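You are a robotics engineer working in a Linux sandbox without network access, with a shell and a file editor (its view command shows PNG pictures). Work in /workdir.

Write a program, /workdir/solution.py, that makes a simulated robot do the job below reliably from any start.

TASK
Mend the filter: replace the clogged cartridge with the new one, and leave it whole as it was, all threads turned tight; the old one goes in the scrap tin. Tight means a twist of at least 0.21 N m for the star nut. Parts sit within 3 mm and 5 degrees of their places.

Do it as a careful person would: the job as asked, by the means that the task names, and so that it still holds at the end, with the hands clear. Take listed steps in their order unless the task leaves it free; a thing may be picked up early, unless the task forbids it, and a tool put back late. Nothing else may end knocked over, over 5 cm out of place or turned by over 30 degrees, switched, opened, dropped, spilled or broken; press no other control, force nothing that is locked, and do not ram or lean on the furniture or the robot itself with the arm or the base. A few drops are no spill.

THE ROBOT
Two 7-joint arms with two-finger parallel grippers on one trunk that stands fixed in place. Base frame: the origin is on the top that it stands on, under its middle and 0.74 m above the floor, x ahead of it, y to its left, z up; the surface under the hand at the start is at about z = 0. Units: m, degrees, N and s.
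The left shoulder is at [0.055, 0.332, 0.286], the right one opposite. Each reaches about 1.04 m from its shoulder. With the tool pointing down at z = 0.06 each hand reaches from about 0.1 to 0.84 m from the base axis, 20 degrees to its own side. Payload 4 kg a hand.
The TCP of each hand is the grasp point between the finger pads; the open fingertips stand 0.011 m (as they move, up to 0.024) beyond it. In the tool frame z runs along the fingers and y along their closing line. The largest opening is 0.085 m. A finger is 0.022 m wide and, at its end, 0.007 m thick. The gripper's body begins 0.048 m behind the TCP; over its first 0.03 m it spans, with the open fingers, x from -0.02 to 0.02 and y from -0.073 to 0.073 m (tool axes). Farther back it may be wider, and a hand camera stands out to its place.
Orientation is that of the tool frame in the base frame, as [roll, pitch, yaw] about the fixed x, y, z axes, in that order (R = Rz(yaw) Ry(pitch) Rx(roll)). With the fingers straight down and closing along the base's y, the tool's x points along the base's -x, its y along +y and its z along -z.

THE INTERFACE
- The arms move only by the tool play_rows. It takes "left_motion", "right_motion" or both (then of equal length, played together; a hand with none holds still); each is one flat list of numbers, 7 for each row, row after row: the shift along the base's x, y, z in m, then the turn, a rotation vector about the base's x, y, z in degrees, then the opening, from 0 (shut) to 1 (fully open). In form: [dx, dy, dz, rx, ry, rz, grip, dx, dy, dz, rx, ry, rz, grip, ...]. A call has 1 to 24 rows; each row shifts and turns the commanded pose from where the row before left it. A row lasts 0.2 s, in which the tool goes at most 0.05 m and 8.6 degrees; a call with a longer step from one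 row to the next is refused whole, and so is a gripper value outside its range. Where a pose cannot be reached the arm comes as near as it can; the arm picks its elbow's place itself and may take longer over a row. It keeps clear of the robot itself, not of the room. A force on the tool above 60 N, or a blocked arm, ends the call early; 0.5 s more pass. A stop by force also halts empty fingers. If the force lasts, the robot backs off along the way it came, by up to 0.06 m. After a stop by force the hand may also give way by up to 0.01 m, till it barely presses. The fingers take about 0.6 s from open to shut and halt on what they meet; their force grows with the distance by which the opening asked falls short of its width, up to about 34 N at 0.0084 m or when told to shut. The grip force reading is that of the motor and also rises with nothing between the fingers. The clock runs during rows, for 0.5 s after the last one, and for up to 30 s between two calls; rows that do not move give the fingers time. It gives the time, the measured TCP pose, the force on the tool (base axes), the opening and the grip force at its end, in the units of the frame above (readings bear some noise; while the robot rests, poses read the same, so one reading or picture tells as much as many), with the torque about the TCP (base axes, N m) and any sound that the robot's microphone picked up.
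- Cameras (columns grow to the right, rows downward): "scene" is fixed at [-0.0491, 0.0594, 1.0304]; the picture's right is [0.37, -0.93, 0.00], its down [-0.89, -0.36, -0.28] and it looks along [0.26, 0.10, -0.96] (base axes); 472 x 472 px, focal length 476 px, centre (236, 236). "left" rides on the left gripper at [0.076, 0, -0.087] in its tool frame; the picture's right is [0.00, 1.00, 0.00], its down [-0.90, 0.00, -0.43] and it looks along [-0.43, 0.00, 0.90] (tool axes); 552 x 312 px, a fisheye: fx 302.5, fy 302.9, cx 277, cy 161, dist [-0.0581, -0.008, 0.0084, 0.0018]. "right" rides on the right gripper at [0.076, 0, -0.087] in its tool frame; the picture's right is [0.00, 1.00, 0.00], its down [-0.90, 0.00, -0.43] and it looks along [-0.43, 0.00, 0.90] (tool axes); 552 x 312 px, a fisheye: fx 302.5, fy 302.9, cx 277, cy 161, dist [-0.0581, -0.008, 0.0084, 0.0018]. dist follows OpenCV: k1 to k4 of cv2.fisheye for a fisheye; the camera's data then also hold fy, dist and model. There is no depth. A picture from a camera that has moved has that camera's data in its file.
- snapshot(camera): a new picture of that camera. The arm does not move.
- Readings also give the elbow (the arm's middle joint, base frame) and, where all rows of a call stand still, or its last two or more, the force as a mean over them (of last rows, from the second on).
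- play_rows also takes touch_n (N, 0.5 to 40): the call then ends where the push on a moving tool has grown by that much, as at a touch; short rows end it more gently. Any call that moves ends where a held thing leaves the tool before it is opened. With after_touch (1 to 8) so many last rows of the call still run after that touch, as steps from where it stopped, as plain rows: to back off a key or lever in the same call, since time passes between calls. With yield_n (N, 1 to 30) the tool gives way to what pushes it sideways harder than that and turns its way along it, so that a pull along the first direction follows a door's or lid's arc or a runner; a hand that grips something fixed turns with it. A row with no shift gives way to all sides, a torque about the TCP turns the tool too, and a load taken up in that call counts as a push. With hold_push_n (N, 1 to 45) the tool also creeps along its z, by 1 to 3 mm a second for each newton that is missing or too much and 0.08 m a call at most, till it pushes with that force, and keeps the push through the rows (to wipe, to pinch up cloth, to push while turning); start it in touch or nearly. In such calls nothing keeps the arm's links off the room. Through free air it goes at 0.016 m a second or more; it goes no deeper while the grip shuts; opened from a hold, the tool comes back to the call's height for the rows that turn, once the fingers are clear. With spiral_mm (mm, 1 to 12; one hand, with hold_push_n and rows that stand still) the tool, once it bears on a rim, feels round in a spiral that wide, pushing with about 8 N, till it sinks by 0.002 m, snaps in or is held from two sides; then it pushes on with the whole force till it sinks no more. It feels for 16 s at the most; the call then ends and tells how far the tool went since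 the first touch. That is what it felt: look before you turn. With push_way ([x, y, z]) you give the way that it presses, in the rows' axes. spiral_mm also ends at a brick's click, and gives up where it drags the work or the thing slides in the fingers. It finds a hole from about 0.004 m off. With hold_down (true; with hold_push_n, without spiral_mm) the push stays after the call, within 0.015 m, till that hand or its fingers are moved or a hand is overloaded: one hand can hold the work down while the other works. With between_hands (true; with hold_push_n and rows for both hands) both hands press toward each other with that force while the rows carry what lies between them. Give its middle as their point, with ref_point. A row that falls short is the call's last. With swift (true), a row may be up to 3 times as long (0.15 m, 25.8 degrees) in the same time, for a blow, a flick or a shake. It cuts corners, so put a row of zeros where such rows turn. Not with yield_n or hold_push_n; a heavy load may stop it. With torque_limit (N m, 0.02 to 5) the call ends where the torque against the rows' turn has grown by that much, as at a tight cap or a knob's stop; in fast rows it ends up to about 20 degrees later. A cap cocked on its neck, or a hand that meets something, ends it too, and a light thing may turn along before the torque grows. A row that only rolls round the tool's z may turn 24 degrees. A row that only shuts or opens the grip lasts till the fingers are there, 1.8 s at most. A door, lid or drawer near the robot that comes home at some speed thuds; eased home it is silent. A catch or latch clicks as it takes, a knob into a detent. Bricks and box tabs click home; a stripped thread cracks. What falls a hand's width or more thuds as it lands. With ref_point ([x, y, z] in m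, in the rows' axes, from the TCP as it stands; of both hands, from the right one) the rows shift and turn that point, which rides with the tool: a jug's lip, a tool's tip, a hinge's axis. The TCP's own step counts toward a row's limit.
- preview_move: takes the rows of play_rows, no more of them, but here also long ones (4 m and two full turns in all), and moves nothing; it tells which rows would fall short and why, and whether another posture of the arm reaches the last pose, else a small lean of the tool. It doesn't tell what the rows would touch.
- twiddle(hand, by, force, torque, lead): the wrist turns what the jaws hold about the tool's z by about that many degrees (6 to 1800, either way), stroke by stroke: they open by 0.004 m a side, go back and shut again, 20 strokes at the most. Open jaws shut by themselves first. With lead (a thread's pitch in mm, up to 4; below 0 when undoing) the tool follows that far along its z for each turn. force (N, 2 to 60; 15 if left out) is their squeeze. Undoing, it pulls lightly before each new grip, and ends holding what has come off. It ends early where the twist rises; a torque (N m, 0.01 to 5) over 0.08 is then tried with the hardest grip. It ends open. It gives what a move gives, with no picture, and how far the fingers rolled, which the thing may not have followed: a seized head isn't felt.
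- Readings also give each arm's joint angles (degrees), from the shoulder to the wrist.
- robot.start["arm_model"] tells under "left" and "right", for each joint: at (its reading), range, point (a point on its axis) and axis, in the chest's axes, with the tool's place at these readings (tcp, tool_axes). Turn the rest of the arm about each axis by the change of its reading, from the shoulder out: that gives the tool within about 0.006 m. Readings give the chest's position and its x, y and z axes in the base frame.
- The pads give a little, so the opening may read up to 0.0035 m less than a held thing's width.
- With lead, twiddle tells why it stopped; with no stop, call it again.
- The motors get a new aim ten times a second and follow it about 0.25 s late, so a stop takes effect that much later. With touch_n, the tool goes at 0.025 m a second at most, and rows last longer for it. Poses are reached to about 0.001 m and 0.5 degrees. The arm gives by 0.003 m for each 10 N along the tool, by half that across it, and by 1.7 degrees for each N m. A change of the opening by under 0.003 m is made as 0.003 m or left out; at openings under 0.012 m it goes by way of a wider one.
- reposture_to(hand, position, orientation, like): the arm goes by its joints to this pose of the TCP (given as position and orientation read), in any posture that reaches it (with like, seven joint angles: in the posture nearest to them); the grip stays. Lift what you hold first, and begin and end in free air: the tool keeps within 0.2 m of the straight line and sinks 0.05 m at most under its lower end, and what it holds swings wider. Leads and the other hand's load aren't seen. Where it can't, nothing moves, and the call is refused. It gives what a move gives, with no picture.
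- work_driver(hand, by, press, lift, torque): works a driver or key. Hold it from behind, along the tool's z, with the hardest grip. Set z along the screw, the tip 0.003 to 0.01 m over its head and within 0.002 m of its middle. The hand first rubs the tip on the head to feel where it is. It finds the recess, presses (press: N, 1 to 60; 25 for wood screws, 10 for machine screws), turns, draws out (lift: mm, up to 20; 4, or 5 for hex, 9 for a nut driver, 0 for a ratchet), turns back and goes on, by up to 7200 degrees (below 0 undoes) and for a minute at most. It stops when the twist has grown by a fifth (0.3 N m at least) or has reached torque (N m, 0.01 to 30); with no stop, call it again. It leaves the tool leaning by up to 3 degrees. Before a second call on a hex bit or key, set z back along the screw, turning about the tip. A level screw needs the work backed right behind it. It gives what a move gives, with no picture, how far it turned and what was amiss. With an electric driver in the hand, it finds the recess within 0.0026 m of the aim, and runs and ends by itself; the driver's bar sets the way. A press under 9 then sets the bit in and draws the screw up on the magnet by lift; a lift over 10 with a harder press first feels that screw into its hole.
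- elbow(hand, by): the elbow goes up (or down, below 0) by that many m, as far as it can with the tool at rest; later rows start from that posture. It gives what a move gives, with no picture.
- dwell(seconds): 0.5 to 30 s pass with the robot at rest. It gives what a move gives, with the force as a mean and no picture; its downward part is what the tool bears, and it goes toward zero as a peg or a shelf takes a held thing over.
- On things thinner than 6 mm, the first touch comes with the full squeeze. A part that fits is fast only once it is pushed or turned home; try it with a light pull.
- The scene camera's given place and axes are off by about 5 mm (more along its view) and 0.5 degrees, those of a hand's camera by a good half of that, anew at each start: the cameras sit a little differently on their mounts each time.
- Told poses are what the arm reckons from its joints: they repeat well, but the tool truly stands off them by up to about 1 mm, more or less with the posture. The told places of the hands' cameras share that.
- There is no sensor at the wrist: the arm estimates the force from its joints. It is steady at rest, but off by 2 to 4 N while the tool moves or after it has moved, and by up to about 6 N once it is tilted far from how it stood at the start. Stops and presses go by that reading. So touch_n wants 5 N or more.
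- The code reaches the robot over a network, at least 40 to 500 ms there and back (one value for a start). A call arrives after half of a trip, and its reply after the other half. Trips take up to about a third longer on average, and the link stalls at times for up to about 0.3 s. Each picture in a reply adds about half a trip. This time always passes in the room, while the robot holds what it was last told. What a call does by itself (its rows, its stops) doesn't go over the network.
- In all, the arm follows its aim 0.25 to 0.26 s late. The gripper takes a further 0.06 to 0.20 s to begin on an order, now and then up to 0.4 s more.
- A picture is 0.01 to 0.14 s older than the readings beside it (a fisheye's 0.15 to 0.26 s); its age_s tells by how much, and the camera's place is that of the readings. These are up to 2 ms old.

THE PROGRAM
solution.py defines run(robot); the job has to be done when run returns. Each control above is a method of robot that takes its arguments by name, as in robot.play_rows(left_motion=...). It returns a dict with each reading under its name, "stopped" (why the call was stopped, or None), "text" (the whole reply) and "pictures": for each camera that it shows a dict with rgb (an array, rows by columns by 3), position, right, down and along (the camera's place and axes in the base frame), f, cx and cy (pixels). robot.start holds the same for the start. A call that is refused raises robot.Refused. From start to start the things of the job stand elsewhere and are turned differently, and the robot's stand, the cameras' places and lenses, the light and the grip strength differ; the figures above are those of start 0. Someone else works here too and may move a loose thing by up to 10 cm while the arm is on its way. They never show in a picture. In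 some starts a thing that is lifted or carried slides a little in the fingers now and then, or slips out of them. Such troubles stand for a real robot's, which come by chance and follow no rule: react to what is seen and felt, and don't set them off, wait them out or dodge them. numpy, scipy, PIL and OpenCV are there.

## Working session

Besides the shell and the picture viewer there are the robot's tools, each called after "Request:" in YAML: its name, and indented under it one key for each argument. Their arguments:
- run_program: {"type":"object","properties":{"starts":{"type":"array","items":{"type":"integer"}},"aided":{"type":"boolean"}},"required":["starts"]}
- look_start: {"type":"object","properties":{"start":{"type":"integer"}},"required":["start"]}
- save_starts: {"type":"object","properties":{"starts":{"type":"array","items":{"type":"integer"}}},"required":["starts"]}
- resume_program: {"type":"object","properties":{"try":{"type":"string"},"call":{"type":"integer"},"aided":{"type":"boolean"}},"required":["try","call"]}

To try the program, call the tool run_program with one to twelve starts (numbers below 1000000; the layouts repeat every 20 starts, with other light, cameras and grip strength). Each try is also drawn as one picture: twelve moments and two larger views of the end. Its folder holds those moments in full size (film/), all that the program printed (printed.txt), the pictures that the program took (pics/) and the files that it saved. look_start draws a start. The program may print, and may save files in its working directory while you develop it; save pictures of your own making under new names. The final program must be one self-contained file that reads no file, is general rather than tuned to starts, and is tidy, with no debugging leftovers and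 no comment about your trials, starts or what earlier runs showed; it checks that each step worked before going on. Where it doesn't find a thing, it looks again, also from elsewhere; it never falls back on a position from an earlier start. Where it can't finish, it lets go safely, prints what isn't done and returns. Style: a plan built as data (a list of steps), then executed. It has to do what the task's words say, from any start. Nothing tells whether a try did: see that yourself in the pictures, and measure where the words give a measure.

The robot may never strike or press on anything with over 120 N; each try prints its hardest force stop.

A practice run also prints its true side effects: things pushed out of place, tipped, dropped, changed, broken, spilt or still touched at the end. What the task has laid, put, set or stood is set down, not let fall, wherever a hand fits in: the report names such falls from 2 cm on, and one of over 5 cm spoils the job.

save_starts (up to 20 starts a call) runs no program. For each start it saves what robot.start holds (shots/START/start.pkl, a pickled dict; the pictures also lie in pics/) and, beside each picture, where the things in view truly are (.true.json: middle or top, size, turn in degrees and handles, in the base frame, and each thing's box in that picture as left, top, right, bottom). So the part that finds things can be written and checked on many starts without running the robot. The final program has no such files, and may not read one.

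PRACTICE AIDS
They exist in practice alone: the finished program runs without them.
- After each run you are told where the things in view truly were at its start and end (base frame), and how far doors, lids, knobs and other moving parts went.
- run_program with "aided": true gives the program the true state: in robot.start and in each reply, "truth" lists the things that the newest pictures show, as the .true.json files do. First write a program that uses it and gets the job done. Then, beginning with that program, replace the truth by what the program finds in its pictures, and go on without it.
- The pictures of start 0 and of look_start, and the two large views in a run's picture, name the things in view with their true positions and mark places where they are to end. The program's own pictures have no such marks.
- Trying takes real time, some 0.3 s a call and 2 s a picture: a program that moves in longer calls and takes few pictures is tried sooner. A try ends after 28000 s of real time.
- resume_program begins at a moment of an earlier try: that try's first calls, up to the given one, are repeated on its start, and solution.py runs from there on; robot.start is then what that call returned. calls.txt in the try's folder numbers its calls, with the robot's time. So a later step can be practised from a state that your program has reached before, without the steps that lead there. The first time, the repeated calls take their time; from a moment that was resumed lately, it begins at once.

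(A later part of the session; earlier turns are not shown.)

```bash
cd /workdir && cat mk.sh && wc -l dev/*.py && cat dev/p1_vision.py
```

```text
#!/bin/sh
cd /workdir; cat dev/p1_vision.py dev/p2_arm.py dev/p3_job.py > dev/sol.py
if [ "$1" = final ]; then cp dev/sol.py solution.py; else cat dev/sol.py dev/p9_debug.py > solution.py; fi
python -c "import solution"
   28 dev/cal0.py
   35 dev/dv.py
  257 dev/p1_vision.py
  169 dev/p2_arm.py
  478 dev/p3_job.py
   65 dev/p9_debug.py
    5 dev/sl.py
  904 dev/sol.py
   23 dev/t1.py
   33 dev/v0.py
 1997 total
import itertools
from dataclasses import dataclass

import cv2
import numpy as np
from scipy.optimize import least_squares
from scipy.spatial import cKDTree
from scipy.spatial.transform import Rotation

X, Y, Z = np.eye(3)


def about(axis, degrees):
    """Rotation matrix (or a stack of them) about an axis."""
    return Rotation.from_rotvec(np.multiply.outer(degrees, axis), degrees=True).as_matrix()


def wrap(degrees, period=360.0):
    return (degrees + period / 2) % period - period / 2


@dataclass
class Pose:
    """Place and axes of a frame; a part's frame lies in the middle of its foot."""
    p: np.ndarray
    R: np.ndarray

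    @staticmethod
    def upright(xy, z, yaw=0.0):
        return Pose(np.array([xy[0], xy[1], z], float), about(Z, yaw))

    @property
    def xy(self):
        return self.p[:2]

    @property
    def yaw(self):
        return float(np.degrees(np.arctan2(self.R[1, 0], self.R[0, 0])))

    def point(self, local):
        return np.asarray(local, float) @ self.R.T + self.p

    def inverse(self):
        return Pose(-self.R.T @ self.p, self.R.T)

    def __matmul__(self, other):
        return Pose(self.point(other.p), self.R @ other.R)


# ---------------------------------------------------------------- shapes

def circle(radius, z, x=0.0, n=36, foot=False):
    """Outline rows of point, tangent and facing; a foot shows only on the side that faces the camera."""
    a = np.linspace(0, 2 * np.pi, n, endpoint=False)
    out = np.column_stack([np.cos(a), np.sin(a), 0 * a])
    return np.hstack([radius * out + [x, 0, z], np.cross(Z, out), out * foot])


def rectangle(length, width, z, spacing=0.007):
    rows = []
    for out, half, span in ((X, length / 2, width), (Y, width / 2, length)):
        along = np.cross(Z, out)
        for side, s in itertools.product((-1, 1), np.linspace(-0.42, 0.42, round(span / spacing))):
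            rows.append([*(side * half * out + s * span * along + z * Z), *along, 0, 0, 0])
    return np.array(rows)


@dataclass
class Shape:
    """What a thing looks like: its outlines, and patches of points with the colour that they show."""
    outlines: list
    patches: list
    oblong: bool = False

    def __post_init__(self):
        self.edges = np.vstack(self.outlines)


def patch(colour, *outlines):
    return colour, np.vstack(outlines)[:, :3]


ROD = 0.058
NUT_SHAPE = Shape([circle(0.0139, 0.018), circle(0.0043, 0.018, n=18), circle(0.0122, 0.002, foot=True)],
                  [patch("black", circle(0.009, 0.018, n=8))])
PLATE = [rectangle(0.143, 0.061, 0.0165), circle(0.0115, 0.036, n=24)]
PLATE_PAINT = patch("blue", rectangle(0.08, 0.048, 0.017, 0.025))
HEAD_SHAPE = Shape(PLATE + [circle(0.0052, 0.017, x, n=14) for x in (-ROD, ROD)], [PLATE_PAINT], True)
CLOSED_SHAPE = Shape(PLATE + [circle(r, 0.035, x, n=18) for x in (-ROD, ROD) for r in (0.0043, 0.0139)],
                     [PLATE_PAINT, patch("black", *[circle(0.009, 0.035, x, n=4) for x in (-ROD, ROD)])], True)
SLEEVE_SHAPE = Shape([circle(0.0292, 0.11), circle(0.0252, 0.11), circle(0.029, 0.0, foot=True)],
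                     [patch("grey", circle(0.027, 0.11, n=12))])
CARTRIDGE = [circle(0.0196, 0.097), circle(0.008, 0.097, n=24), circle(0.0196, 0.0, foot=True)]
NEW_SHAPE = Shape(CARTRIDGE, [patch("white", circle(0.014, 0.097, n=8))])
OLD_SHAPE = Shape(CARTRIDGE, [patch("purple", circle(0.014, 0.097, n=8))])
TIN_SHAPE = Shape([rectangle(0.159, 0.129, 0.04)],
                  [patch("grey", rectangle(0.14, 0.11, 0.04, 0.04)),
                   patch("wood", rectangle(0.2, 0.17, 0.02, 0.05))], True)


# ---------------------------------------------------------------- pictures

def ramp(value, zero, one):
    return np.clip((value - zero) / (one - zero), 0, 1)


class View:
    """A picture of a hand's fisheye camera; mount corrects the camera's told place and axes."""

    def __init__(self, picture, mount):
        u, _, vt = np.linalg.svd(np.column_stack([picture[k] for k in ("right", "down", "along")]))
        self.told = Pose(np.array(picture["position"], float), u @ vt)
        self.focal = np.array([picture["f"], picture["fy"]])
        self.centre = np.array([picture["cx"], picture["cy"]]) - 0.5
        self.dist = np.array(picture["dist"], float)
        self.remount(mount)
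        log = np.log(np.asarray(picture["rgb"], np.float32) + 8)
        red, green, blue = cv2.split(log)
        self.tones = cv2.merge([(red + green + blue) / 3, red - blue, green - (red + blue) / 2])
        self.size = np.array(log.shape[1::-1])
        self.colours = self._colours()
        self.edges = {blur: self._edges(blur) for blur in (0.8, 2.0)}

    def remount(self, mount):
        self.camera = self.told @ Pose(mount[:3], Rotation.from_rotvec(mount[3:]).as_matrix())

    def project(self, points):
        q = (points - self.camera.p) @ self.camera.R
        r = np.hypot(q[..., 0], q[..., 1]) + 1e-12
        angle = np.arctan2(r, q[..., 2])
        a2, k = np.minimum(angle, 1.3) ** 2, self.dist
        bent = angle * (1 + a2 * (k[0] + a2 * (k[1] + a2 * (k[2] + a2 * k[3]))))
        return q[..., :2] * (bent / r)[..., None] * self.focal + self.centre

    def inside(self, pixels):
        return ((pixels > 1) & (pixels < self.size - 2)).all(-1)

    @staticmethod
    def sample(image, pixels):
        pixels = pixels.astype(np.float32)
        return cv2.remap(image, pixels[..., 0], pixels[..., 1], cv2.INTER_LINEAR)

    def _colours(self):
        """How well each pixel fits each colour, judged against the bench's wood in the same picture."""
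        tones = cv2.GaussianBlur(self.tones, (0, 0), 0.9)
        pixels = self.project(np.mgrid[0.1:0.6:0.008, -0.55:0.5:0.008, 0:1][..., 0].transpose(1, 2, 0))
        bench = self.sample(tones, pixels)[self.inside(pixels)]
        warm = bench[bench[:, 1] > np.percentile(bench[:, 1], 90) - 0.16]
        light, warmth, green = cv2.split(tones - np.median(warm, 0).astype(np.float32))
        grey = ramp(warmth, -0.1, -0.22) * ramp(warmth, -0.9, -0.65) * ramp(green, -0.2, -0.12)
        return {"wood": ramp(abs(warmth), 0.22, 0.14) * ramp(abs(green), 0.1, 0.06) * ramp(light, -1.2, -0.9),
                "blue": ramp(warmth, -0.55, -0.8),
                "purple": ramp(green, -0.12, -0.2),
                "grey": grey,
                "white": grey * ramp(light, 0.0, 0.3),
                "black": grey * ramp(light, -0.05, -0.35)}

    def _edges(self, blur):
        """Edge strength from 0 to 1 as a vector at twice the angle of the edge's normal."""
        tones = cv2.GaussianBlur(self.tones * np.float32([1, 0.5, 1]), (0, 0), blur)
        gx, gy = (cv2.Scharr(tones, -1, *order, scale=1 / 32) for order in ((1, 0), (0, 1)))
        doubled = np.dstack([(gx * gx - gy * gy).sum(2), 2 * (gx * gy).sum(2)])
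        strength = np.sqrt(np.linalg.norm(doubled, axis=2, keepdims=True)) + 1e-6
        return doubled / (strength * (strength + 0.08 / blur))

    def colour_score(self, shape, places, axes):
        scores = [self.sample(self.colours[colour], self.project(points @ axes.transpose(0, 2, 1) + places[:, None])).mean(1)
                  for colour, points in shape.patches]
        return np.min(scores, 0)

    def edge_score(self, shape, places, axes, blur):
        """For each pose, how well the picture's edges run along the shape's outlines."""
        points = shape.edges[:, :3] @ axes.transpose(0, 2, 1) + places[:, None]
        pixels = self.project(points)
        run = self.project(points + 1e-4 * shape.edges[:, 3:6] @ axes.transpose(0, 2, 1)) - pixels
        du, dv = run[..., 0], run[..., 1]
        edges = self.sample(self.edges[blur], pixels)
        agree = (edges[..., 0] * (dv * dv - du * du) - edges[..., 1] * 2 * du * dv) / (du * du + dv * dv + 1e-12)
        facing = (shape.edges[:, 6:] @ axes.transpose(0, 2, 1) * (self.camera.p - points)).sum(2)
        shown = ramp(facing, -1e-9, 0) * np.where(shape.edges[:, 6:].any(1), ramp(facing, 0, 0.03), 1)
        return (agree * shown).sum(1) / shown.sum(1)


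def fit(views, shape, pose, freedoms, pivot=(0, 0, 0), levels=5):
    """Best pose and its score by a shrinking grid search.

    A freedom is ("shift" or "turn", axis in the base frame, reach, first step); turns go about the pivot,
    a point of the part.
    """
    for level in range(levels):
        grids = [step * np.arange(-round(reach / step), round(reach / step) + 1) if level == 0
                 else step * 0.5 ** level * np.arange(-2, 3) for _, _, reach, step in freedoms]
        values = np.array(list(itertools.product(*grids)))
        centres, axes = np.tile(pose.point(pivot), (len(values), 1)), np.tile(pose.R, (len(values), 1, 1))
        for (kind, axis, _, _), value in zip(freedoms, values.T):
            if kind == "shift":
                centres += np.outer(value, axis)
            else:
                axes = about(axis, value) @ axes
        places = centres - axes @ np.array(pivot, float)
        scores = np.mean([view.edge_score(shape, places, axes, 2.0 if level < 1 else 0.8)
                          + 0.2 * view.colour_score(shape, places, axes) for view in views], 0)
        best = int(np.argmax(scores))
        pose = Pose(places[best], axes[best])
    return pose, float(scores[best])


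def flat(reach, step=0.0015):
    return [("shift", X, reach, step), ("shift", Y, reach, step)]


def search(view, shape, z, low, high):
    """Upright poses at a height, between two corners, where the picture may show the shape; best first."""
    step, yaws = (0.007, np.arange(0, 180, 10.0)) if shape.oblong else (0.003, [0.0])
    grid = np.mgrid[low[0]:high[0]:step, low[1]:high[1]:step].reshape(2, -1).T
    grid = np.column_stack([grid, np.full(len(grid), z)])
    grid = grid[view.inside(view.project(grid + shape.edges[0, 2] * Z))]
    rough = []
    for yaw, places in itertools.product(yaws, np.array_split(grid, len(grid) // 8000 + 1)):
        if len(places):
            axes = np.tile(about(Z, yaw), (len(places), 1, 1))
            colour = view.colour_score(shape, places, axes)
            keep = colour > 0.35
            if keep.any():
                scores = view.edge_score(shape, places[keep], axes[keep], 2.0) + 0.3 * colour[keep]
                rough += [(scores[i], places[keep][i], yaw) for i in np.argsort(-scores)[:40]]
    seeds = []
    for _, place, yaw in sorted(rough, key=lambda entry: -entry[0]):
        if len(seeds) < 4 and all(np.linalg.norm(place - seed.p) > 0.02 for seed in seeds):
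            seeds.append(Pose.upright(place, z, yaw))
    freedoms = flat(2 * step, step / 2) + [("turn", Z, 9, 3)] * shape.oblong
    return sorted((fit([view], shape, seed, freedoms) for seed in seeds), key=lambda found: -found[1])


def solve_mount(views, head):
    """The camera's mounting error and the head's pose that make all views of the closed filter agree."""
    marks = np.array([[x, y, 0.017] for x in (-0.07, 0.07) for y in (-0.03, 0.03)]
                     + [[x, 0, 0.035] for x in (-ROD, 0, ROD)])
    mount = np.zeros(6)

    def misfit(guess):
        points = Pose.upright(guess[6:8], head.p[2], guess[8]).point(marks)
        for view in views:
            view.remount(guess[:6])
        return np.concatenate([guess[:3] / 0.004, guess[3:6] / 0.006]
                              + [(view.project(points) - pixels).ravel() / 1.5 for view, pixels in zip(views, seen)])

    for reach in (0.018, 0.004):
        fits = []
        for view in views:
            view.remount(mount)
            fits.append(fit([view], CLOSED_SHAPE, head,
                            flat(reach, 0.002) + [("shift", Z, 0.004, 0.004), ("turn", Z, 1.5, 1.5)], (0, 0, 0.03)))
        seen = [view.project(pose.point(marks)) for view, (pose, _) in zip(views, fits)]
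        best = least_squares(misfit, [*mount, *head.xy, head.yaw], x_scale=[0.001] * 8 + [1], loss="soft_l1").x
        mount, head = best[:6], Pose.upright(best[6:8], head.p[2], best[8])
    return mount, head, float(np.median([score for _, score in fits]))
```

```bash
cd /workdir && cat dev/p2_arm.py
```

```text
# ---------------------------------------------------------------- arms

class Trouble(Exception):
    """A step went wrong in a way that another go at it may mend."""


DOWN = np.diag([-1.0, 1.0, -1.0])
STROKE = 0.085   # widest opening of the jaws
TRAVEL = 0.31    # TCP height at which a carried part clears everything on the bench


def tool_axes(heading, lean=0.0):
    """Fingers down, turned by heading about the vertical, then leant so that the camera's side rises."""
    return about(Z, heading) @ DOWN @ about(Y, lean)


def hand_points(opening):
    """Points on the outside of the fingers, the gripper's body and its camera, in the tool frame."""
    half = opening / 2
    slices = [(0.011, half + 0.008, 0.02), (0.011, half + 0.014, 0.0), (0.018, half + 0.028, -0.022),
              (0.02, 0.073, -0.048), (0.02, 0.04, -0.048), (0.02, 0.073, -0.078), (0.04, 0.04, -0.1),
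              (0.045, 0.045, -0.15), (0.05, 0.05, -0.2)]
    body = [(sx * x, sy * y, z) for x, y, z in slices for sx in (-1, 1) for sy in (-1, 1)]
    return np.array(body + list(itertools.product((0.06, 0.1), (-0.025, 0.025), (-0.07, -0.11))))


class Arm:
    """One arm: keeps the commanded pose, the last readings and what the hand holds."""

    def __init__(self, robot, side):
        self.robot, self.side = robot, side
        self.sign = 1 if side == "left" else -1
        self.shoulder = np.array([0.06, 0.33 * self.sign, 0.286])
        self.mount = np.zeros(6)
        self.stowed = False
        self.load = self.held = None
        self.reply = robot.start
        self.grip = min(self.width / STROKE, 1.0)
        self.resync()

    @property
    def tool(self):
        turn = Rotation.from_euler("xyz", self.reply[f"{self.side}_orientation"], degrees=True)
        return Pose(np.array(self.reply[f"{self.side}_position"], float), turn.as_matrix())

    @property
    def width(self):
        return self.reply[f"{self.side}_width"]

    def mid_heading(self, places):
        """The heading at which the wrist is in the middle of its roll: the camera faces the shoulder."""
        way = np.asarray(places)[..., :2] - self.shoulder[:2]
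        return np.degrees(np.arctan2(way[..., 1], way[..., 0])) + 180 * self.sign

    def wound(self, heading, places):
        """How far from the middle of its roll the wrist is at a heading."""
        return wrap(heading - self.mid_heading(places))

    def resync(self):
        self.aim = self.tool
        y_axis, up = self.aim.R[:, 1], self.aim.R[2]
        rough = self.mid_heading(self.aim.p) - self.sign * self.reply[f"{self.side}_joint angles"][6]
        self.heading = rough + wrap(np.degrees(np.arctan2(-y_axis[0], y_axis[1])) - rough)
        self.lean = np.degrees(np.arctan2(up[0], -up[2]))

    def reach(self, places, heading, lean):
        """The reserve of reach at TCP places and high above them; below 0 where the arm cannot go."""
        low = np.linalg.norm(places - 0.309 * tool_axes(heading, lean)[:, 2] - self.shoulder, axis=-1)
        high = np.linalg.norm(places * [1, 1, 0] + (TRAVEL + 0.309) * Z - self.shoulder, axis=-1)
        reserve = np.minimum(low - 0.243, 0.725 - np.maximum(low, high))
        return np.where(abs(self.wound(heading, places)) < 156, reserve, -1)

    def look(self):
        return View(self.robot.snapshot(camera=self.side)["pictures"][self.side], self.mount)

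    def call(self, control, **arguments):
        """Runs a control and tells whether it was stopped."""
        self.reply, self.stowed = control(**arguments), False
        stopped = bool(self.reply["stopped"])
        if stopped:
            self.resync()
        if self.load and abs(self.width - self.load.width) > 0.007:
            part, self.load = self.load, None
            part.lose(self.tool.p)
            raise Trouble(f"the {part.name} slipped out of the fingers")
        return stopped

    def play(self, rows, **options):
        for first in range(0, len(rows), 24):
            motion = [float(value) for row in rows[first:first + 24] for value in row]
            if self.call(self.robot.play_rows, **{f"{self.side}_motion": motion}, **options):
                return True
        return False

    def still(self, count=1):
        return [[0, 0, 0, 0, 0, 0, self.grip]] * count

    def jaws(self, opening):
        self.grip = min(opening / STROKE, 1.0)
        return self.still()

    def line(self, place, heading=None, lean=None, step=0.04):
        """Rows that take the commanded pose to a place, turning on the way."""
        heading = self.heading if heading is None else heading
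        lean = self.lean if lean is None else lean
        shift = np.asarray(place, float) - self.aim.p
        turn, tip = heading - self.heading, lean - self.lean
        count = int(max(np.linalg.norm(shift) / step, np.hypot(turn, tip) / 7.5)) + 1
        rows = []
        for share in np.arange(1, count + 1) / count:
            axes = tool_axes(self.heading + share * turn, self.lean + share * tip)
            rows.append([*shift / count, *Rotation.from_matrix(axes @ self.aim.R.T).as_rotvec(degrees=True),
                         self.grip])
            self.aim = Pose(self.aim.p + shift / count, axes)
        self.heading, self.lean = heading, lean
        return rows

    def rise(self, by, step=0.04):
        return self.line(self.aim.p + by * Z, step=step)

    def roll(self, by):
        """Rows that only turn the upright tool about its own axis."""
        count = int(abs(by) / 23.5) + 1
        self.heading += by
        self.aim = Pose(self.aim.p, about(Z, by) @ self.aim.R)
        return [[0, 0, 0, 0, 0, by / count, self.grip]] * count

    def go(self, rows):
        """Plays rows that should meet nothing."""
        if self.play(rows + self.still()):
            raise Trouble(f"the {self.side} arm was stopped: {self.reply['stopped']}")

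    def move(self, place, heading=None, lean=None, step=0.04):
        self.go(self.line(place, heading, lean, step))
        if np.linalg.norm(self.tool.p - place) > 0.008:
            self.resync()
            raise Trouble(f"the {self.side} arm fell short of its aim")

    def travel(self, xy, heading, z=TRAVEL):
        """Straight up to the travel height, then across with the tool upright."""
        if self.aim.p[2] < TRAVEL - 0.002:
            self.go(self.line([*self.aim.xy, TRAVEL]))
        self.move(np.array([*xy, z]), self.mid_heading(xy) + self.wound(heading, xy), 0)

    def centre(self, xy, point=(0, 0, 0)):
        """Corrects the aim until a point that rides with the tool stands over xy."""
        for _ in range(3):
            miss = np.append(xy - self.tool.point(point)[:2], 0)
            if np.linalg.norm(miss) < 0.0005:
                return
            self.go(self.line(self.aim.p + 0.8 * miss))

    def lower(self, z, force=8):
        """Down to a height or to the first touch; gives the height reached."""
        self.play(self.line([*self.aim.xy, z], step=0.005), touch_n=force)
        return self.tool.p[2]

    def feel_in(self):
        """Feels round for the hole under the held part and presses it in lightly."""
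        self.play(self.still(2), hold_push_n=8, spiral_mm=5, push_way=[0, 0, -1])
        self.resync()

    def stow(self):
        if not self.stowed:
            xy = (0.27, 0.46 * self.sign)
            self.travel(xy, self.mid_heading(xy), z=0.42)
            self.stowed = True
```

```bash
cd /workdir && cat dev/p3_job.py
```

```text
# ---------------------------------------------------------------- things

def post(radius, height, x=0.0):
    levels = np.linspace(0, height, int(height / 0.015) + 2)
    return np.vstack([circle(radius, z, x, n=int(radius / 0.0025) + 1)[:, :3] for z in levels])


def box(length, width, *heights):
    return np.vstack([rectangle(length, width, z, 0.014)[:, :3] for z in heights])


@dataclass(eq=False)
class Thing:
    """Something loose. Heights are those of its foot, unless they are sizes of the thing itself."""
    name: str
    shape: Shape
    hull: np.ndarray
    height: float
    width: float = 0.0     # between the jaws
    opening: float = 0.0   # of the jaws as they come down round it
    hold: float = 0.0      # of the TCP above its foot
    seat: float = 0.0      # in the filter
    entry: float = 0.0     # where it first meets the filter on its way down
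    along: float = 0.0     # of its seat from the filter's middle
    fitted: bool = False
    pose: Pose = None

    def lose(self, place):
        self.fitted = False
        self.pose = Pose.upright(place, 0.0, self.pose.yaw)


PITCH = 0.00125    # of the rods' thread
THREAD = 0.007     # how far a nut runs down its thread
TIGHT = 0.3        # N m
TIN_FLOOR = 0.004
BENCH = np.array([[0.14, -0.52], [0.58, 0.52]])
BASE_HULL = np.vstack([box(0.19, 0.14, 0.02), box(0.15, 0.075, 0.032),
                       post(0.004, 0.168, -ROD), post(0.004, 0.168, ROD)])
TRUNK_HULL = box(0.2, 0.1, *np.arange(0.02, 0.5, 0.02))
SEEN = 0.55        # least score of a fit that counts as the thing itself

HEADINGS = np.arange(0, 360, 30.0)
SURVEY = [("left", (0.33, 0.28), 270), ("left", (0.24, 0.14), 0),
          ("right", (0.33, -0.28), -270), ("right", (0.24, -0.14), 0)]
SECOND_LOOKS = [("right", (0.4, -0.15), 180), ("right", (0.33, -0.05), -90), ("right", (0.33, -0.25), 90),
                ("left", (0.4, 0.15), 180), ("left", (0.33, 0.05), 90), ("left", (0.33, 0.25), 90)]


def star_nut(side, along):
    return Thing(f"{side} star nut", NUT_SHAPE, post(0.015, 0.018), 0.018, width=0.0295, opening=0.05,
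                 hold=0.028, seat=0.154, entry=0.168, along=along, fitted=True)


def cartridge(name, shape, fitted):
    return Thing(name, shape, post(0.02, 0.097), 0.097, width=0.0395, opening=0.07,
                 hold=0.102, seat=0.038, entry=0.051, fitted=fitted)


class Job:
    def __init__(self, robot):
        self.robot = robot
        self.arms = {side: Arm(robot, side) for side in ("right", "left")}
        self.nuts = [star_nut("right", -ROD), star_nut("left", ROD)]
        self.head = Thing("head", HEAD_SHAPE, np.vstack([box(0.144, 0.062, 0.017), post(0.012, 0.037)]), 0.037,
                          width=0.062, opening=STROKE, hold=0.026, seat=0.137, entry=0.164, fitted=True)
        self.sleeve = Thing("sleeve", SLEEVE_SHAPE, post(0.029, 0.11), 0.11, width=0.058, opening=STROKE,
                            hold=0.108, seat=0.032, entry=0.135, fitted=True)
        self.old = cartridge("clogged cartridge", OLD_SHAPE, True)
        self.new = cartridge("new cartridge", NEW_SHAPE, False)
        self.tin = Thing("scrap tin", TIN_SHAPE, box(0.16, 0.13, 0.02, 0.04), 0.04)
        self.things = [*self.nuts, self.head, self.sleeve, self.old, self.new, self.tin]
        self.filter = None   # frame of the filter's base, x along its rods
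        self.views = []      # (arm, view) of the survey
        self.wood = np.zeros((100, 160), np.float32)
        self.cells = np.mgrid[0:100, 0:160, 0:1][..., 0].transpose(1, 2, 0) * 0.008 + [0.0, -0.64, 0.0]

    def use(self, side):
        """The arm of that side, with the other one out of its way."""
        for arm in self.arms.values():
            if arm.side != side:
                arm.stow()
        return self.arms[side]

    def seat_of(self, part):
        return self.filter @ Pose.upright((part.along, 0), part.seat)

    # ------------------------------------------------------------ finding

    def look_from(self, side, xy, heading):
        arm = self.use(side)
        arm.travel(xy, heading, z=0.42)
        return arm, arm.look()

    def best_match(self, views, shape, z):
        found = [match for view in views for match in search(view, shape, z, *BENCH)]
        pose, score = max(found, key=lambda match: match[1], default=(None, 0))
        return pose if score > SEEN else None

    def find_filter(self):
        self.views = [self.look_from(*station) for station in SURVEY]
        pose = self.best_match([view for _, view in self.views], CLOSED_SHAPE, self.head.seat)
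        for station in SECOND_LOOKS:
            pose = pose or self.best_match([self.look_from(*station)[1]], CLOSED_SHAPE, self.head.seat)
        if pose is None:
            raise Trouble("the filter is nowhere to be seen")
        self.filter = Pose.upright(pose.xy, 0.0, 90 + wrap(pose.yaw - 90, 180))

    def calibrate(self, side):
        """Finds how the hand's camera really sits, and the filter's exact place, from all round the filter."""
        arm, views = self.use(side), []
        for turn, along, z in ((0, 0, 0.3), (0, -ROD, 0.225), (90, 0, 0.225), (180, ROD, 0.225), (270, 0, 0.225),
                               (180, 0, 0.3)):
            place = self.filter.point((along, 0, z))
            arm.move(place, arm.mid_heading(place) + arm.wound(arm.sign * turn, place), 0)
            views.append(arm.look())
            self.note_wood(views[-1])
        mount, head, score = solve_mount(views, self.seat_of(self.head))
        if score < SEEN:
            self.find_filter()
            raise Trouble("the close views do not show the filter")
        arm.mount, self.filter = mount, Pose.upright(head.xy, 0.0, head.yaw)
        for part in self.things:
            if part.fitted:
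                part.pose = self.seat_of(part)

    def find_loose_things(self):
        for arm, view in self.views:
            view.remount(arm.mount)
            self.note_wood(view)
        for thing in (self.tin, self.new):
            thing.pose = self.best_match([view for _, view in self.views], thing.shape, 0.0)
            if thing.pose is None:
                self.hunt(thing)
        for frame, hull in [(self.filter, BASE_HULL)] + [(t.pose, t.hull) for t in (self.tin, self.new)]:
            local = frame.inverse().point(self.cells)[..., :2]
            self.wood[(abs(local) < abs(hull[:, :2]).max(0) + 0.012).all(-1)] = 1

    def hunt(self, thing):
        """Looks for a thing all over the bench, from one station after another."""
        for station in SURVEY[::-1] + SECOND_LOOKS:
            if self.sight(thing, self.look_from(*station)[1], *BENCH):
                return
        raise Trouble(f"the {thing.name} is nowhere to be seen")

    def sight(self, thing, view, low=None, high=None):
        """Updates where a thing stands, if the picture shows it there or on open bench nearby."""
        last = thing.pose
        if thing.fitted:
            found = [fit([view], thing.shape, last, flat(0.006))]
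        else:
            if low is None:
                low, high = last.xy - 0.15, last.xy + 0.15
            found = search(view, thing.shape, last.p[2] if last else 0.0, low, high)
        for pose, score in found:
            if last is None or np.linalg.norm(pose.xy - last.xy) < 0.012:
                sure = score > SEEN
            else:
                sure = score > SEEN + 0.05 and self.could_stand(thing, pose.xy)
            if sure:
                yaw = last.yaw if last else pose.yaw
                thing.pose = Pose.upright(pose.xy, pose.p[2], yaw + wrap(pose.yaw - yaw, 180) * thing.shape.oblong)
                return True
        return False

    def could_stand(self, thing, xy):
        """Whether a place is bare bench as far as is known, so that no picture or twin passes for the thing."""
        cell = np.argmin(np.linalg.norm(self.cells[..., :2] - xy, axis=2))
        on_filter = (abs(self.filter.inverse().point([*xy, 0])[:2]) < [0.08, 0.04]).all()
        twin = any(other.shape is thing.shape and other is not thing and np.linalg.norm(other.pose.xy - xy) < 0.015
                   for other in self.things)
        return self.wood.flat[cell] > 0.5 and not on_filter and not twin

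    # ------------------------------------------------------------ room to move

    def note_wood(self, view):
        pixels = view.project(self.cells)
        self.wood = np.maximum(self.wood, view.sample(view.colours["wood"], pixels) * view.inside(pixels))

    def obstacles(self, leave_out):
        """All known things, and whatever hides the bench, which is taken to rise steeply from its outline."""
        hidden = cv2.morphologyEx(np.uint8(self.wood < 0.5), cv2.MORPH_OPEN, np.ones((3, 3), np.uint8))
        heights = np.minimum(0.022 * cv2.distanceTransform(hidden, cv2.DIST_L2, 5), 0.27)
        points = [(self.cells + heights[..., None] * Z)[hidden > 0], TRUNK_HULL, self.filter.point(BASE_HULL)]
        points += [thing.pose.point(thing.hull) for thing in self.things if thing is not leave_out]
        return cKDTree(np.vstack(points))

    @staticmethod
    def room(arm, obstacles, places, heading, lean, points):
        """For each place of the TCP, the smaller of its gap to other things and its reserve of reach."""
        gaps, _ = obstacles.query(places[:, None] + points @ tool_axes(heading, lean).T, distance_upper_bound=0.05)
        return np.minimum(gaps.min(1), np.minimum(1.5 * arm.reach(places, heading, lean), 0.05))

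    @staticmethod
    def grasp_place(part, axes):
        """Where the TCP stands for the pads to meet the part at the same spot whatever the lean."""
        return part.pose.p + (part.hold - 0.012) * Z - 0.012 * axes[:, 2]

    def choose_grasp(self, part, goal):
        """The arm, heading and lean with the most room at the part that can also bring it to the goal."""
        obstacles, options = self.obstacles(part), []
        headings = HEADINGS
        if part.fitted or part is self.head:
            headings = (self.filter if part.fitted else part.pose).yaw + np.array([0, 180])
        for arm, lean, heading in itertools.product(self.arms.values(), (0, -15), headings):
            place = self.grasp_place(part, tool_axes(heading, lean))
            if part.fitted:
                room = arm.reach(place, heading, lean)
            else:
                room = self.room(arm, obstacles, place[None], heading, lean, hand_points(part.opening))[0]
            room = min(room, max(1.5 * arm.reach(goal + part.hold * Z, turned, lean) for turned in HEADINGS))
            bother = 0.012 * bool(lean) + 0.004 * (arm.side == "left") + 2e-5 * abs(arm.wound(heading, place))
            options.append((min(room, 0.035) - bother, room, arm.side, heading, lean))
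        _, room, side, heading, lean = max(options)
        if room < 0.004:
            raise Trouble(f"there is no room for a hand at the {part.name}")
        return self.use(side), heading, lean

    def choose_release(self, arm, spots, cost):
        """The spot and heading with the most room for the held part and the opening hand."""
        part, lean = arm.load, self.upright_lean(arm)
        obstacles, options = self.obstacles(part), []
        points = np.vstack([hand_points(part.opening), arm.held.point(part.hull[::3])])
        for heading in HEADINGS:
            places = spots - tool_axes(heading, lean) @ arm.held.p
            room = self.room(arm, obstacles, places, heading, lean, points)
            merit = room - cost - 2e-5 * abs(arm.wound(heading, places))
            best = np.argmax(merit)
            options.append((merit[best], room[best], best, heading))
        _, room, best, heading = max(options)
        if room < 0.006:
            raise Trouble(f"there is no room to set the {part.name} down")
        return spots[best], heading

    # ------------------------------------------------------------ taking and holding

    def approach(self, part, goal):
        """Brings an open hand just above the part, following it if it has been moved."""
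        for _ in range(8):
            arm, heading, lean = self.choose_grasp(part, goal)
            expected = part.pose
            arm.travel(expected.xy, heading)
            arm.go(arm.jaws(part.opening))
            for z in (TRAVEL, expected.p[2] + part.hold + 0.05):
                arm.move(np.array([*part.pose.xy, z]))
                if not self.sight(part, arm.look()):
                    if part.fitted:
                        raise Trouble(f"the {part.name} is not in its place")
                    if z == TRAVEL:
                        self.hunt(part)
                    break
                if np.linalg.norm(part.pose.xy - expected.xy) > 0.012:
                    break
            else:
                heading = arm.heading + wrap(part.pose.yaw - heading, 180) * (part is self.head)
                place = self.grasp_place(part, tool_axes(heading, lean))
                arm.move(place + 0.035 * Z, heading, lean)
                arm.centre(place[:2])
                return arm, place
        raise Trouble(f"the {part.name} could not be approached")

    def take(self, part, goal):
        """Picks a part up from wherever it is and lifts it clear."""
        arm, place = self.approach(part, goal)
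        if arm.lower(place[2], 10) > place[2] + 0.003:
            raise Trouble(f"the fingers met something at the {part.name}")
        pose, score = fit([arm.look()], part.shape, part.pose, flat(0.006))
        if score < SEEN - 0.1:
            raise Trouble(f"the {part.name} is no longer between the fingers")
        if part.fitted and part in self.nuts:
            self.unscrew(arm, part)
            pose = Pose(arm.tool.p - part.hold * Z, pose.R)
        else:
            arm.go(arm.jaws(0))
        if abs(arm.width - part.width) > 0.004:
            raise Trouble(f"the fingers did not close on the {part.name}")
        arm.load, arm.held, part.fitted = part, arm.tool.inverse() @ pose, False
        arm.held.p[1] = 0
        arm.go(arm.rise(0.02, 0.007) + arm.line([*arm.aim.xy, TRAVEL], step=0.03))
        self.check_hold(arm)
        return arm

    @staticmethod
    def upright_lean(arm):
        up = arm.held.R[:, 2]
        return float(np.degrees(np.arctan2(up[0], -up[2])))

    def check_hold(self, arm):
        """Measures how the part sits between the fingers; it may have slid or tipped about their pads."""
        view, part, tool = arm.look(), arm.load, arm.tool
        x, y, _ = tool.R.T
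        top = (0, 0, part.height)
        pose, score = fit([view], part.shape, tool @ arm.held, [("shift", x, 0.004, 0.001), ("shift", y, 0.002, 0.001)])
        ray = pose.point(top) - view.camera.p
        slid, slid_score = fit([view], part.shape, pose,
                               [("shift", x, 0.021, 0.0015), ("shift", ray / np.linalg.norm(ray), 0.02, 0.004),
                                ("turn", y, 21, 3)], top)
        if slid_score > score + 0.06:
            pose, score = slid, slid_score
        if score > SEEN - 0.15:
            arm.held = tool.inverse() @ pose
        return view

    def carry(self, arm, spot, heading):
        """Brings the held part high over a spot and gives the picture from there."""
        arm.travel(spot[:2], heading)
        return self.check_hold(arm)

    def hover(self, arm, spot, z):
        """Brings the held part upright over a spot, with its foot at a height."""
        lean = self.upright_lean(arm)
        place = np.array([*spot[:2], z]) - tool_axes(arm.heading, lean) @ arm.held.p
        arm.go(arm.line([*place[:2], arm.aim.p[2]], lean=lean))
        arm.move(place, step=0.025)

    def land(self, arm, z):
        """Lowers the held part's foot towards a height; gives by how much it stays above it."""
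        arm.lower(arm.aim.p[2] - (arm.tool.point(arm.held.p)[2] - z) - 0.005)
        return arm.tool.point(arm.held.p)[2] - z

    def let_go(self, arm):
        part, arm.load = arm.load, None
        part.pose = arm.tool @ arm.held
        arm.go(arm.jaws(part.width + 0.012) + arm.jaws(part.opening))

    # ------------------------------------------------------------ putting

    def set_down(self, arm, into_tin=False):
        """Stands the held part on a free spot of the bench, or in the tin."""
        part = arm.load
        others = [self.tin] if into_tin else [t for t in self.things if not t.fitted and t is not part]
        for _ in range(5):
            if into_tin:
                spots = self.tin.pose.point(np.mgrid[-0.04:0.041:0.01, -0.02:0.021:0.01, 0:1].reshape(3, -1).T)
                spots[:, 2] = TIN_FLOOR
                cost = 0.05 * np.linalg.norm(spots - self.tin.pose.p, axis=1)
            else:
                spots = np.mgrid[0.22:0.5:0.025, -0.42:0.42:0.025, 0:1].reshape(3, -1).T
                spots = spots[np.linalg.norm(spots - self.tin.pose.p, axis=1) > 0.1]
                cost = 0.03 * np.linalg.norm(spots - self.filter.p, axis=1)
            spot, heading = self.choose_release(arm, spots, cost)
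            view, before = self.carry(arm, spot, heading), [thing.pose.xy for thing in others]
            seen = [self.sight(thing, view) for thing in others]
            if into_tin and not seen[0]:
                self.hunt(self.tin)
            elif all(np.linalg.norm(thing.pose.xy - xy) < 0.012 for thing, xy in zip(others, before)):
                self.hover(arm, spot, spot[2] + 0.02)
                if self.land(arm, spot[2] - 0.005) < 0.013:
                    break
        else:
            raise Trouble(f"the {part.name} could not be set down")
        self.let_go(arm)
        part.pose = Pose.upright(part.pose.xy, spot[2], part.pose.yaw)
        arm.go(arm.rise(0.04, 0.015) + arm.line([*arm.aim.xy, TRAVEL]))
        if not self.sight(part, arm.look()):
            raise Trouble(f"the {part.name} does not stand where it was put")

    def insert(self, arm):
        """Lowers the held part onto its seat; a nut comes to rest where its thread begins."""
        part = arm.load
        seat = self.seat_of(part)
        rest = part.seat + THREAD * (part in self.nuts)
        heading = self.filter.yaw + 180 * (arm.side == "right")
        if part is self.head:
            heading = arm.heading + seat.yaw - (arm.tool @ arm.held).yaw
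        for _ in range(3):
            self.carry(arm, seat.p, heading)
            self.hover(arm, seat.p, part.entry + 0.012)
            arm.centre(seat.xy, arm.held.p)
            for _ in range(3):
                if self.land(arm, rest) < 0.003:
                    self.let_go(arm)
                    part.fitted, part.pose = True, Pose.upright(seat.xy, rest, seat.yaw)
                    return
                arm.feel_in()
        raise Trouble(f"the {part.name} does not go onto its seat")

    # ------------------------------------------------------------ threads

    def unscrew(self, arm, nut):
        """Turns a nut stroke by stroke under a light pull, until it follows the hand."""
        first, rise = arm.mid_heading(nut.pose.p) - 150 - 8 * arm.sign, PITCH * 300 / 360
        for stroke in range(16):
            place = self.seat_of(nut).p + (min(stroke * rise, THREAD) + nut.hold) * Z
            arm.go(arm.jaws(0.043) + arm.roll(first - arm.heading) + arm.line(place))
            arm.go(arm.jaws(0) + arm.rise(0.0025) + arm.roll(300) + arm.rise(0.0045))
            if arm.tool.p[2] > place[2] + 0.0045:
                return
            arm.go(arm.rise(rise - 0.007))
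        raise Trouble(f"the {nut.name} does not come off")

    def run_down(self, arm, nut):
        """Turns a nut most of the way down its thread under a light push."""
        first, drop = arm.mid_heading(nut.pose.p) + 150 - 8 * arm.sign, PITCH * 300 / 360
        arm.go(arm.line(arm.aim.p + 0.003 * Z, lean=0))
        for stroke in range(6):
            place = self.seat_of(nut).p + (THREAD - stroke * drop + nut.hold) * Z
            arm.go(arm.jaws(0.043) + arm.roll(first - arm.heading) + arm.line(place))
            if arm.play(arm.jaws(0) + arm.rise(-0.002) + arm.roll(-300), torque_limit=0.45):
                break
        arm.go(arm.jaws(0.043))

    def tighten(self, nut):
        arm = self.use("right")
        place = self.seat_of(nut).p + (nut.hold + 0.001) * Z
        arm.travel(place[:2], -90)
        arm.go(arm.jaws(0.043))
        arm.move(place + 0.03 * Z)
        arm.lower(place[2], 10)
        for _ in range(4):
            arm.call(self.robot.twiddle, hand=arm.side, by=720, force=20, torque=TIGHT, lead=PITCH * 1000)
            arm.resync()
            if "twist" in arm.reply["text"]:
                break
        nut.pose = self.seat_of(nut)
        arm.grip = arm.width / STROKE
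        arm.go(arm.jaws(0.043) + arm.rise(0.04))

    # ------------------------------------------------------------ steps

    def set_aside(self, part):
        self.set_down(self.take(part, self.seat_of(part).p))

    def scrap(self, part):
        self.set_down(self.take(part, self.tin.pose.p), into_tin=True)

    def fit_part(self, part):
        arm = self.take(part, self.seat_of(part).p)
        self.insert(arm)
        if part in self.nuts:
            self.run_down(arm, part)
        arm.go(arm.rise(0.04, 0.015))

    def free_hands(self):
        """After trouble: sets down what a hand still holds, opens it and lifts it clear."""
        for arm in self.arms.values():
            if arm.load:
                self.set_down(arm)
            elif arm.aim.p[2] < TRAVEL - 0.002:
                arm.go(arm.jaws(max(arm.width + 0.012, 0.043)) + arm.line([*arm.aim.xy, TRAVEL], step=0.025))

    def clear_hands(self):
        for arm in self.arms.values():
            arm.stow()

    def plan(self):
        stack = [*self.nuts, self.head, self.sleeve]
        return [
            ("find the filter", self.find_filter),
            ("true the left camera", self.calibrate, "left"),
            ("true the right camera", self.calibrate, "right"),
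            ("find the tin and the new cartridge", self.find_loose_things),
            *[(f"take the {part.name} off", self.set_aside, part) for part in stack],
            ("put the clogged cartridge in the scrap tin", self.scrap, self.old),
            *[(f"fit the {part.name}", self.fit_part, part) for part in [self.new, *stack[::-1]]],
            *[(f"tighten the {nut.name}", self.tighten, nut) for nut in self.nuts * 2],
            ("take the hands clear", self.clear_hands),
        ]


def run(robot):
    job = Job(robot)
    steps = job.plan()
    for index, (title, action, *arguments) in enumerate(steps):
        for attempt in range(5):
            try:
                if attempt:
                    job.free_hands()
                action(*arguments)
                break
            except Trouble as trouble:
                print(f"{title}: {trouble}")
        else:
            print("Not done:", "; ".join(step[0] for step in steps[index:]))
            return
    print("The filter is mended.")
```

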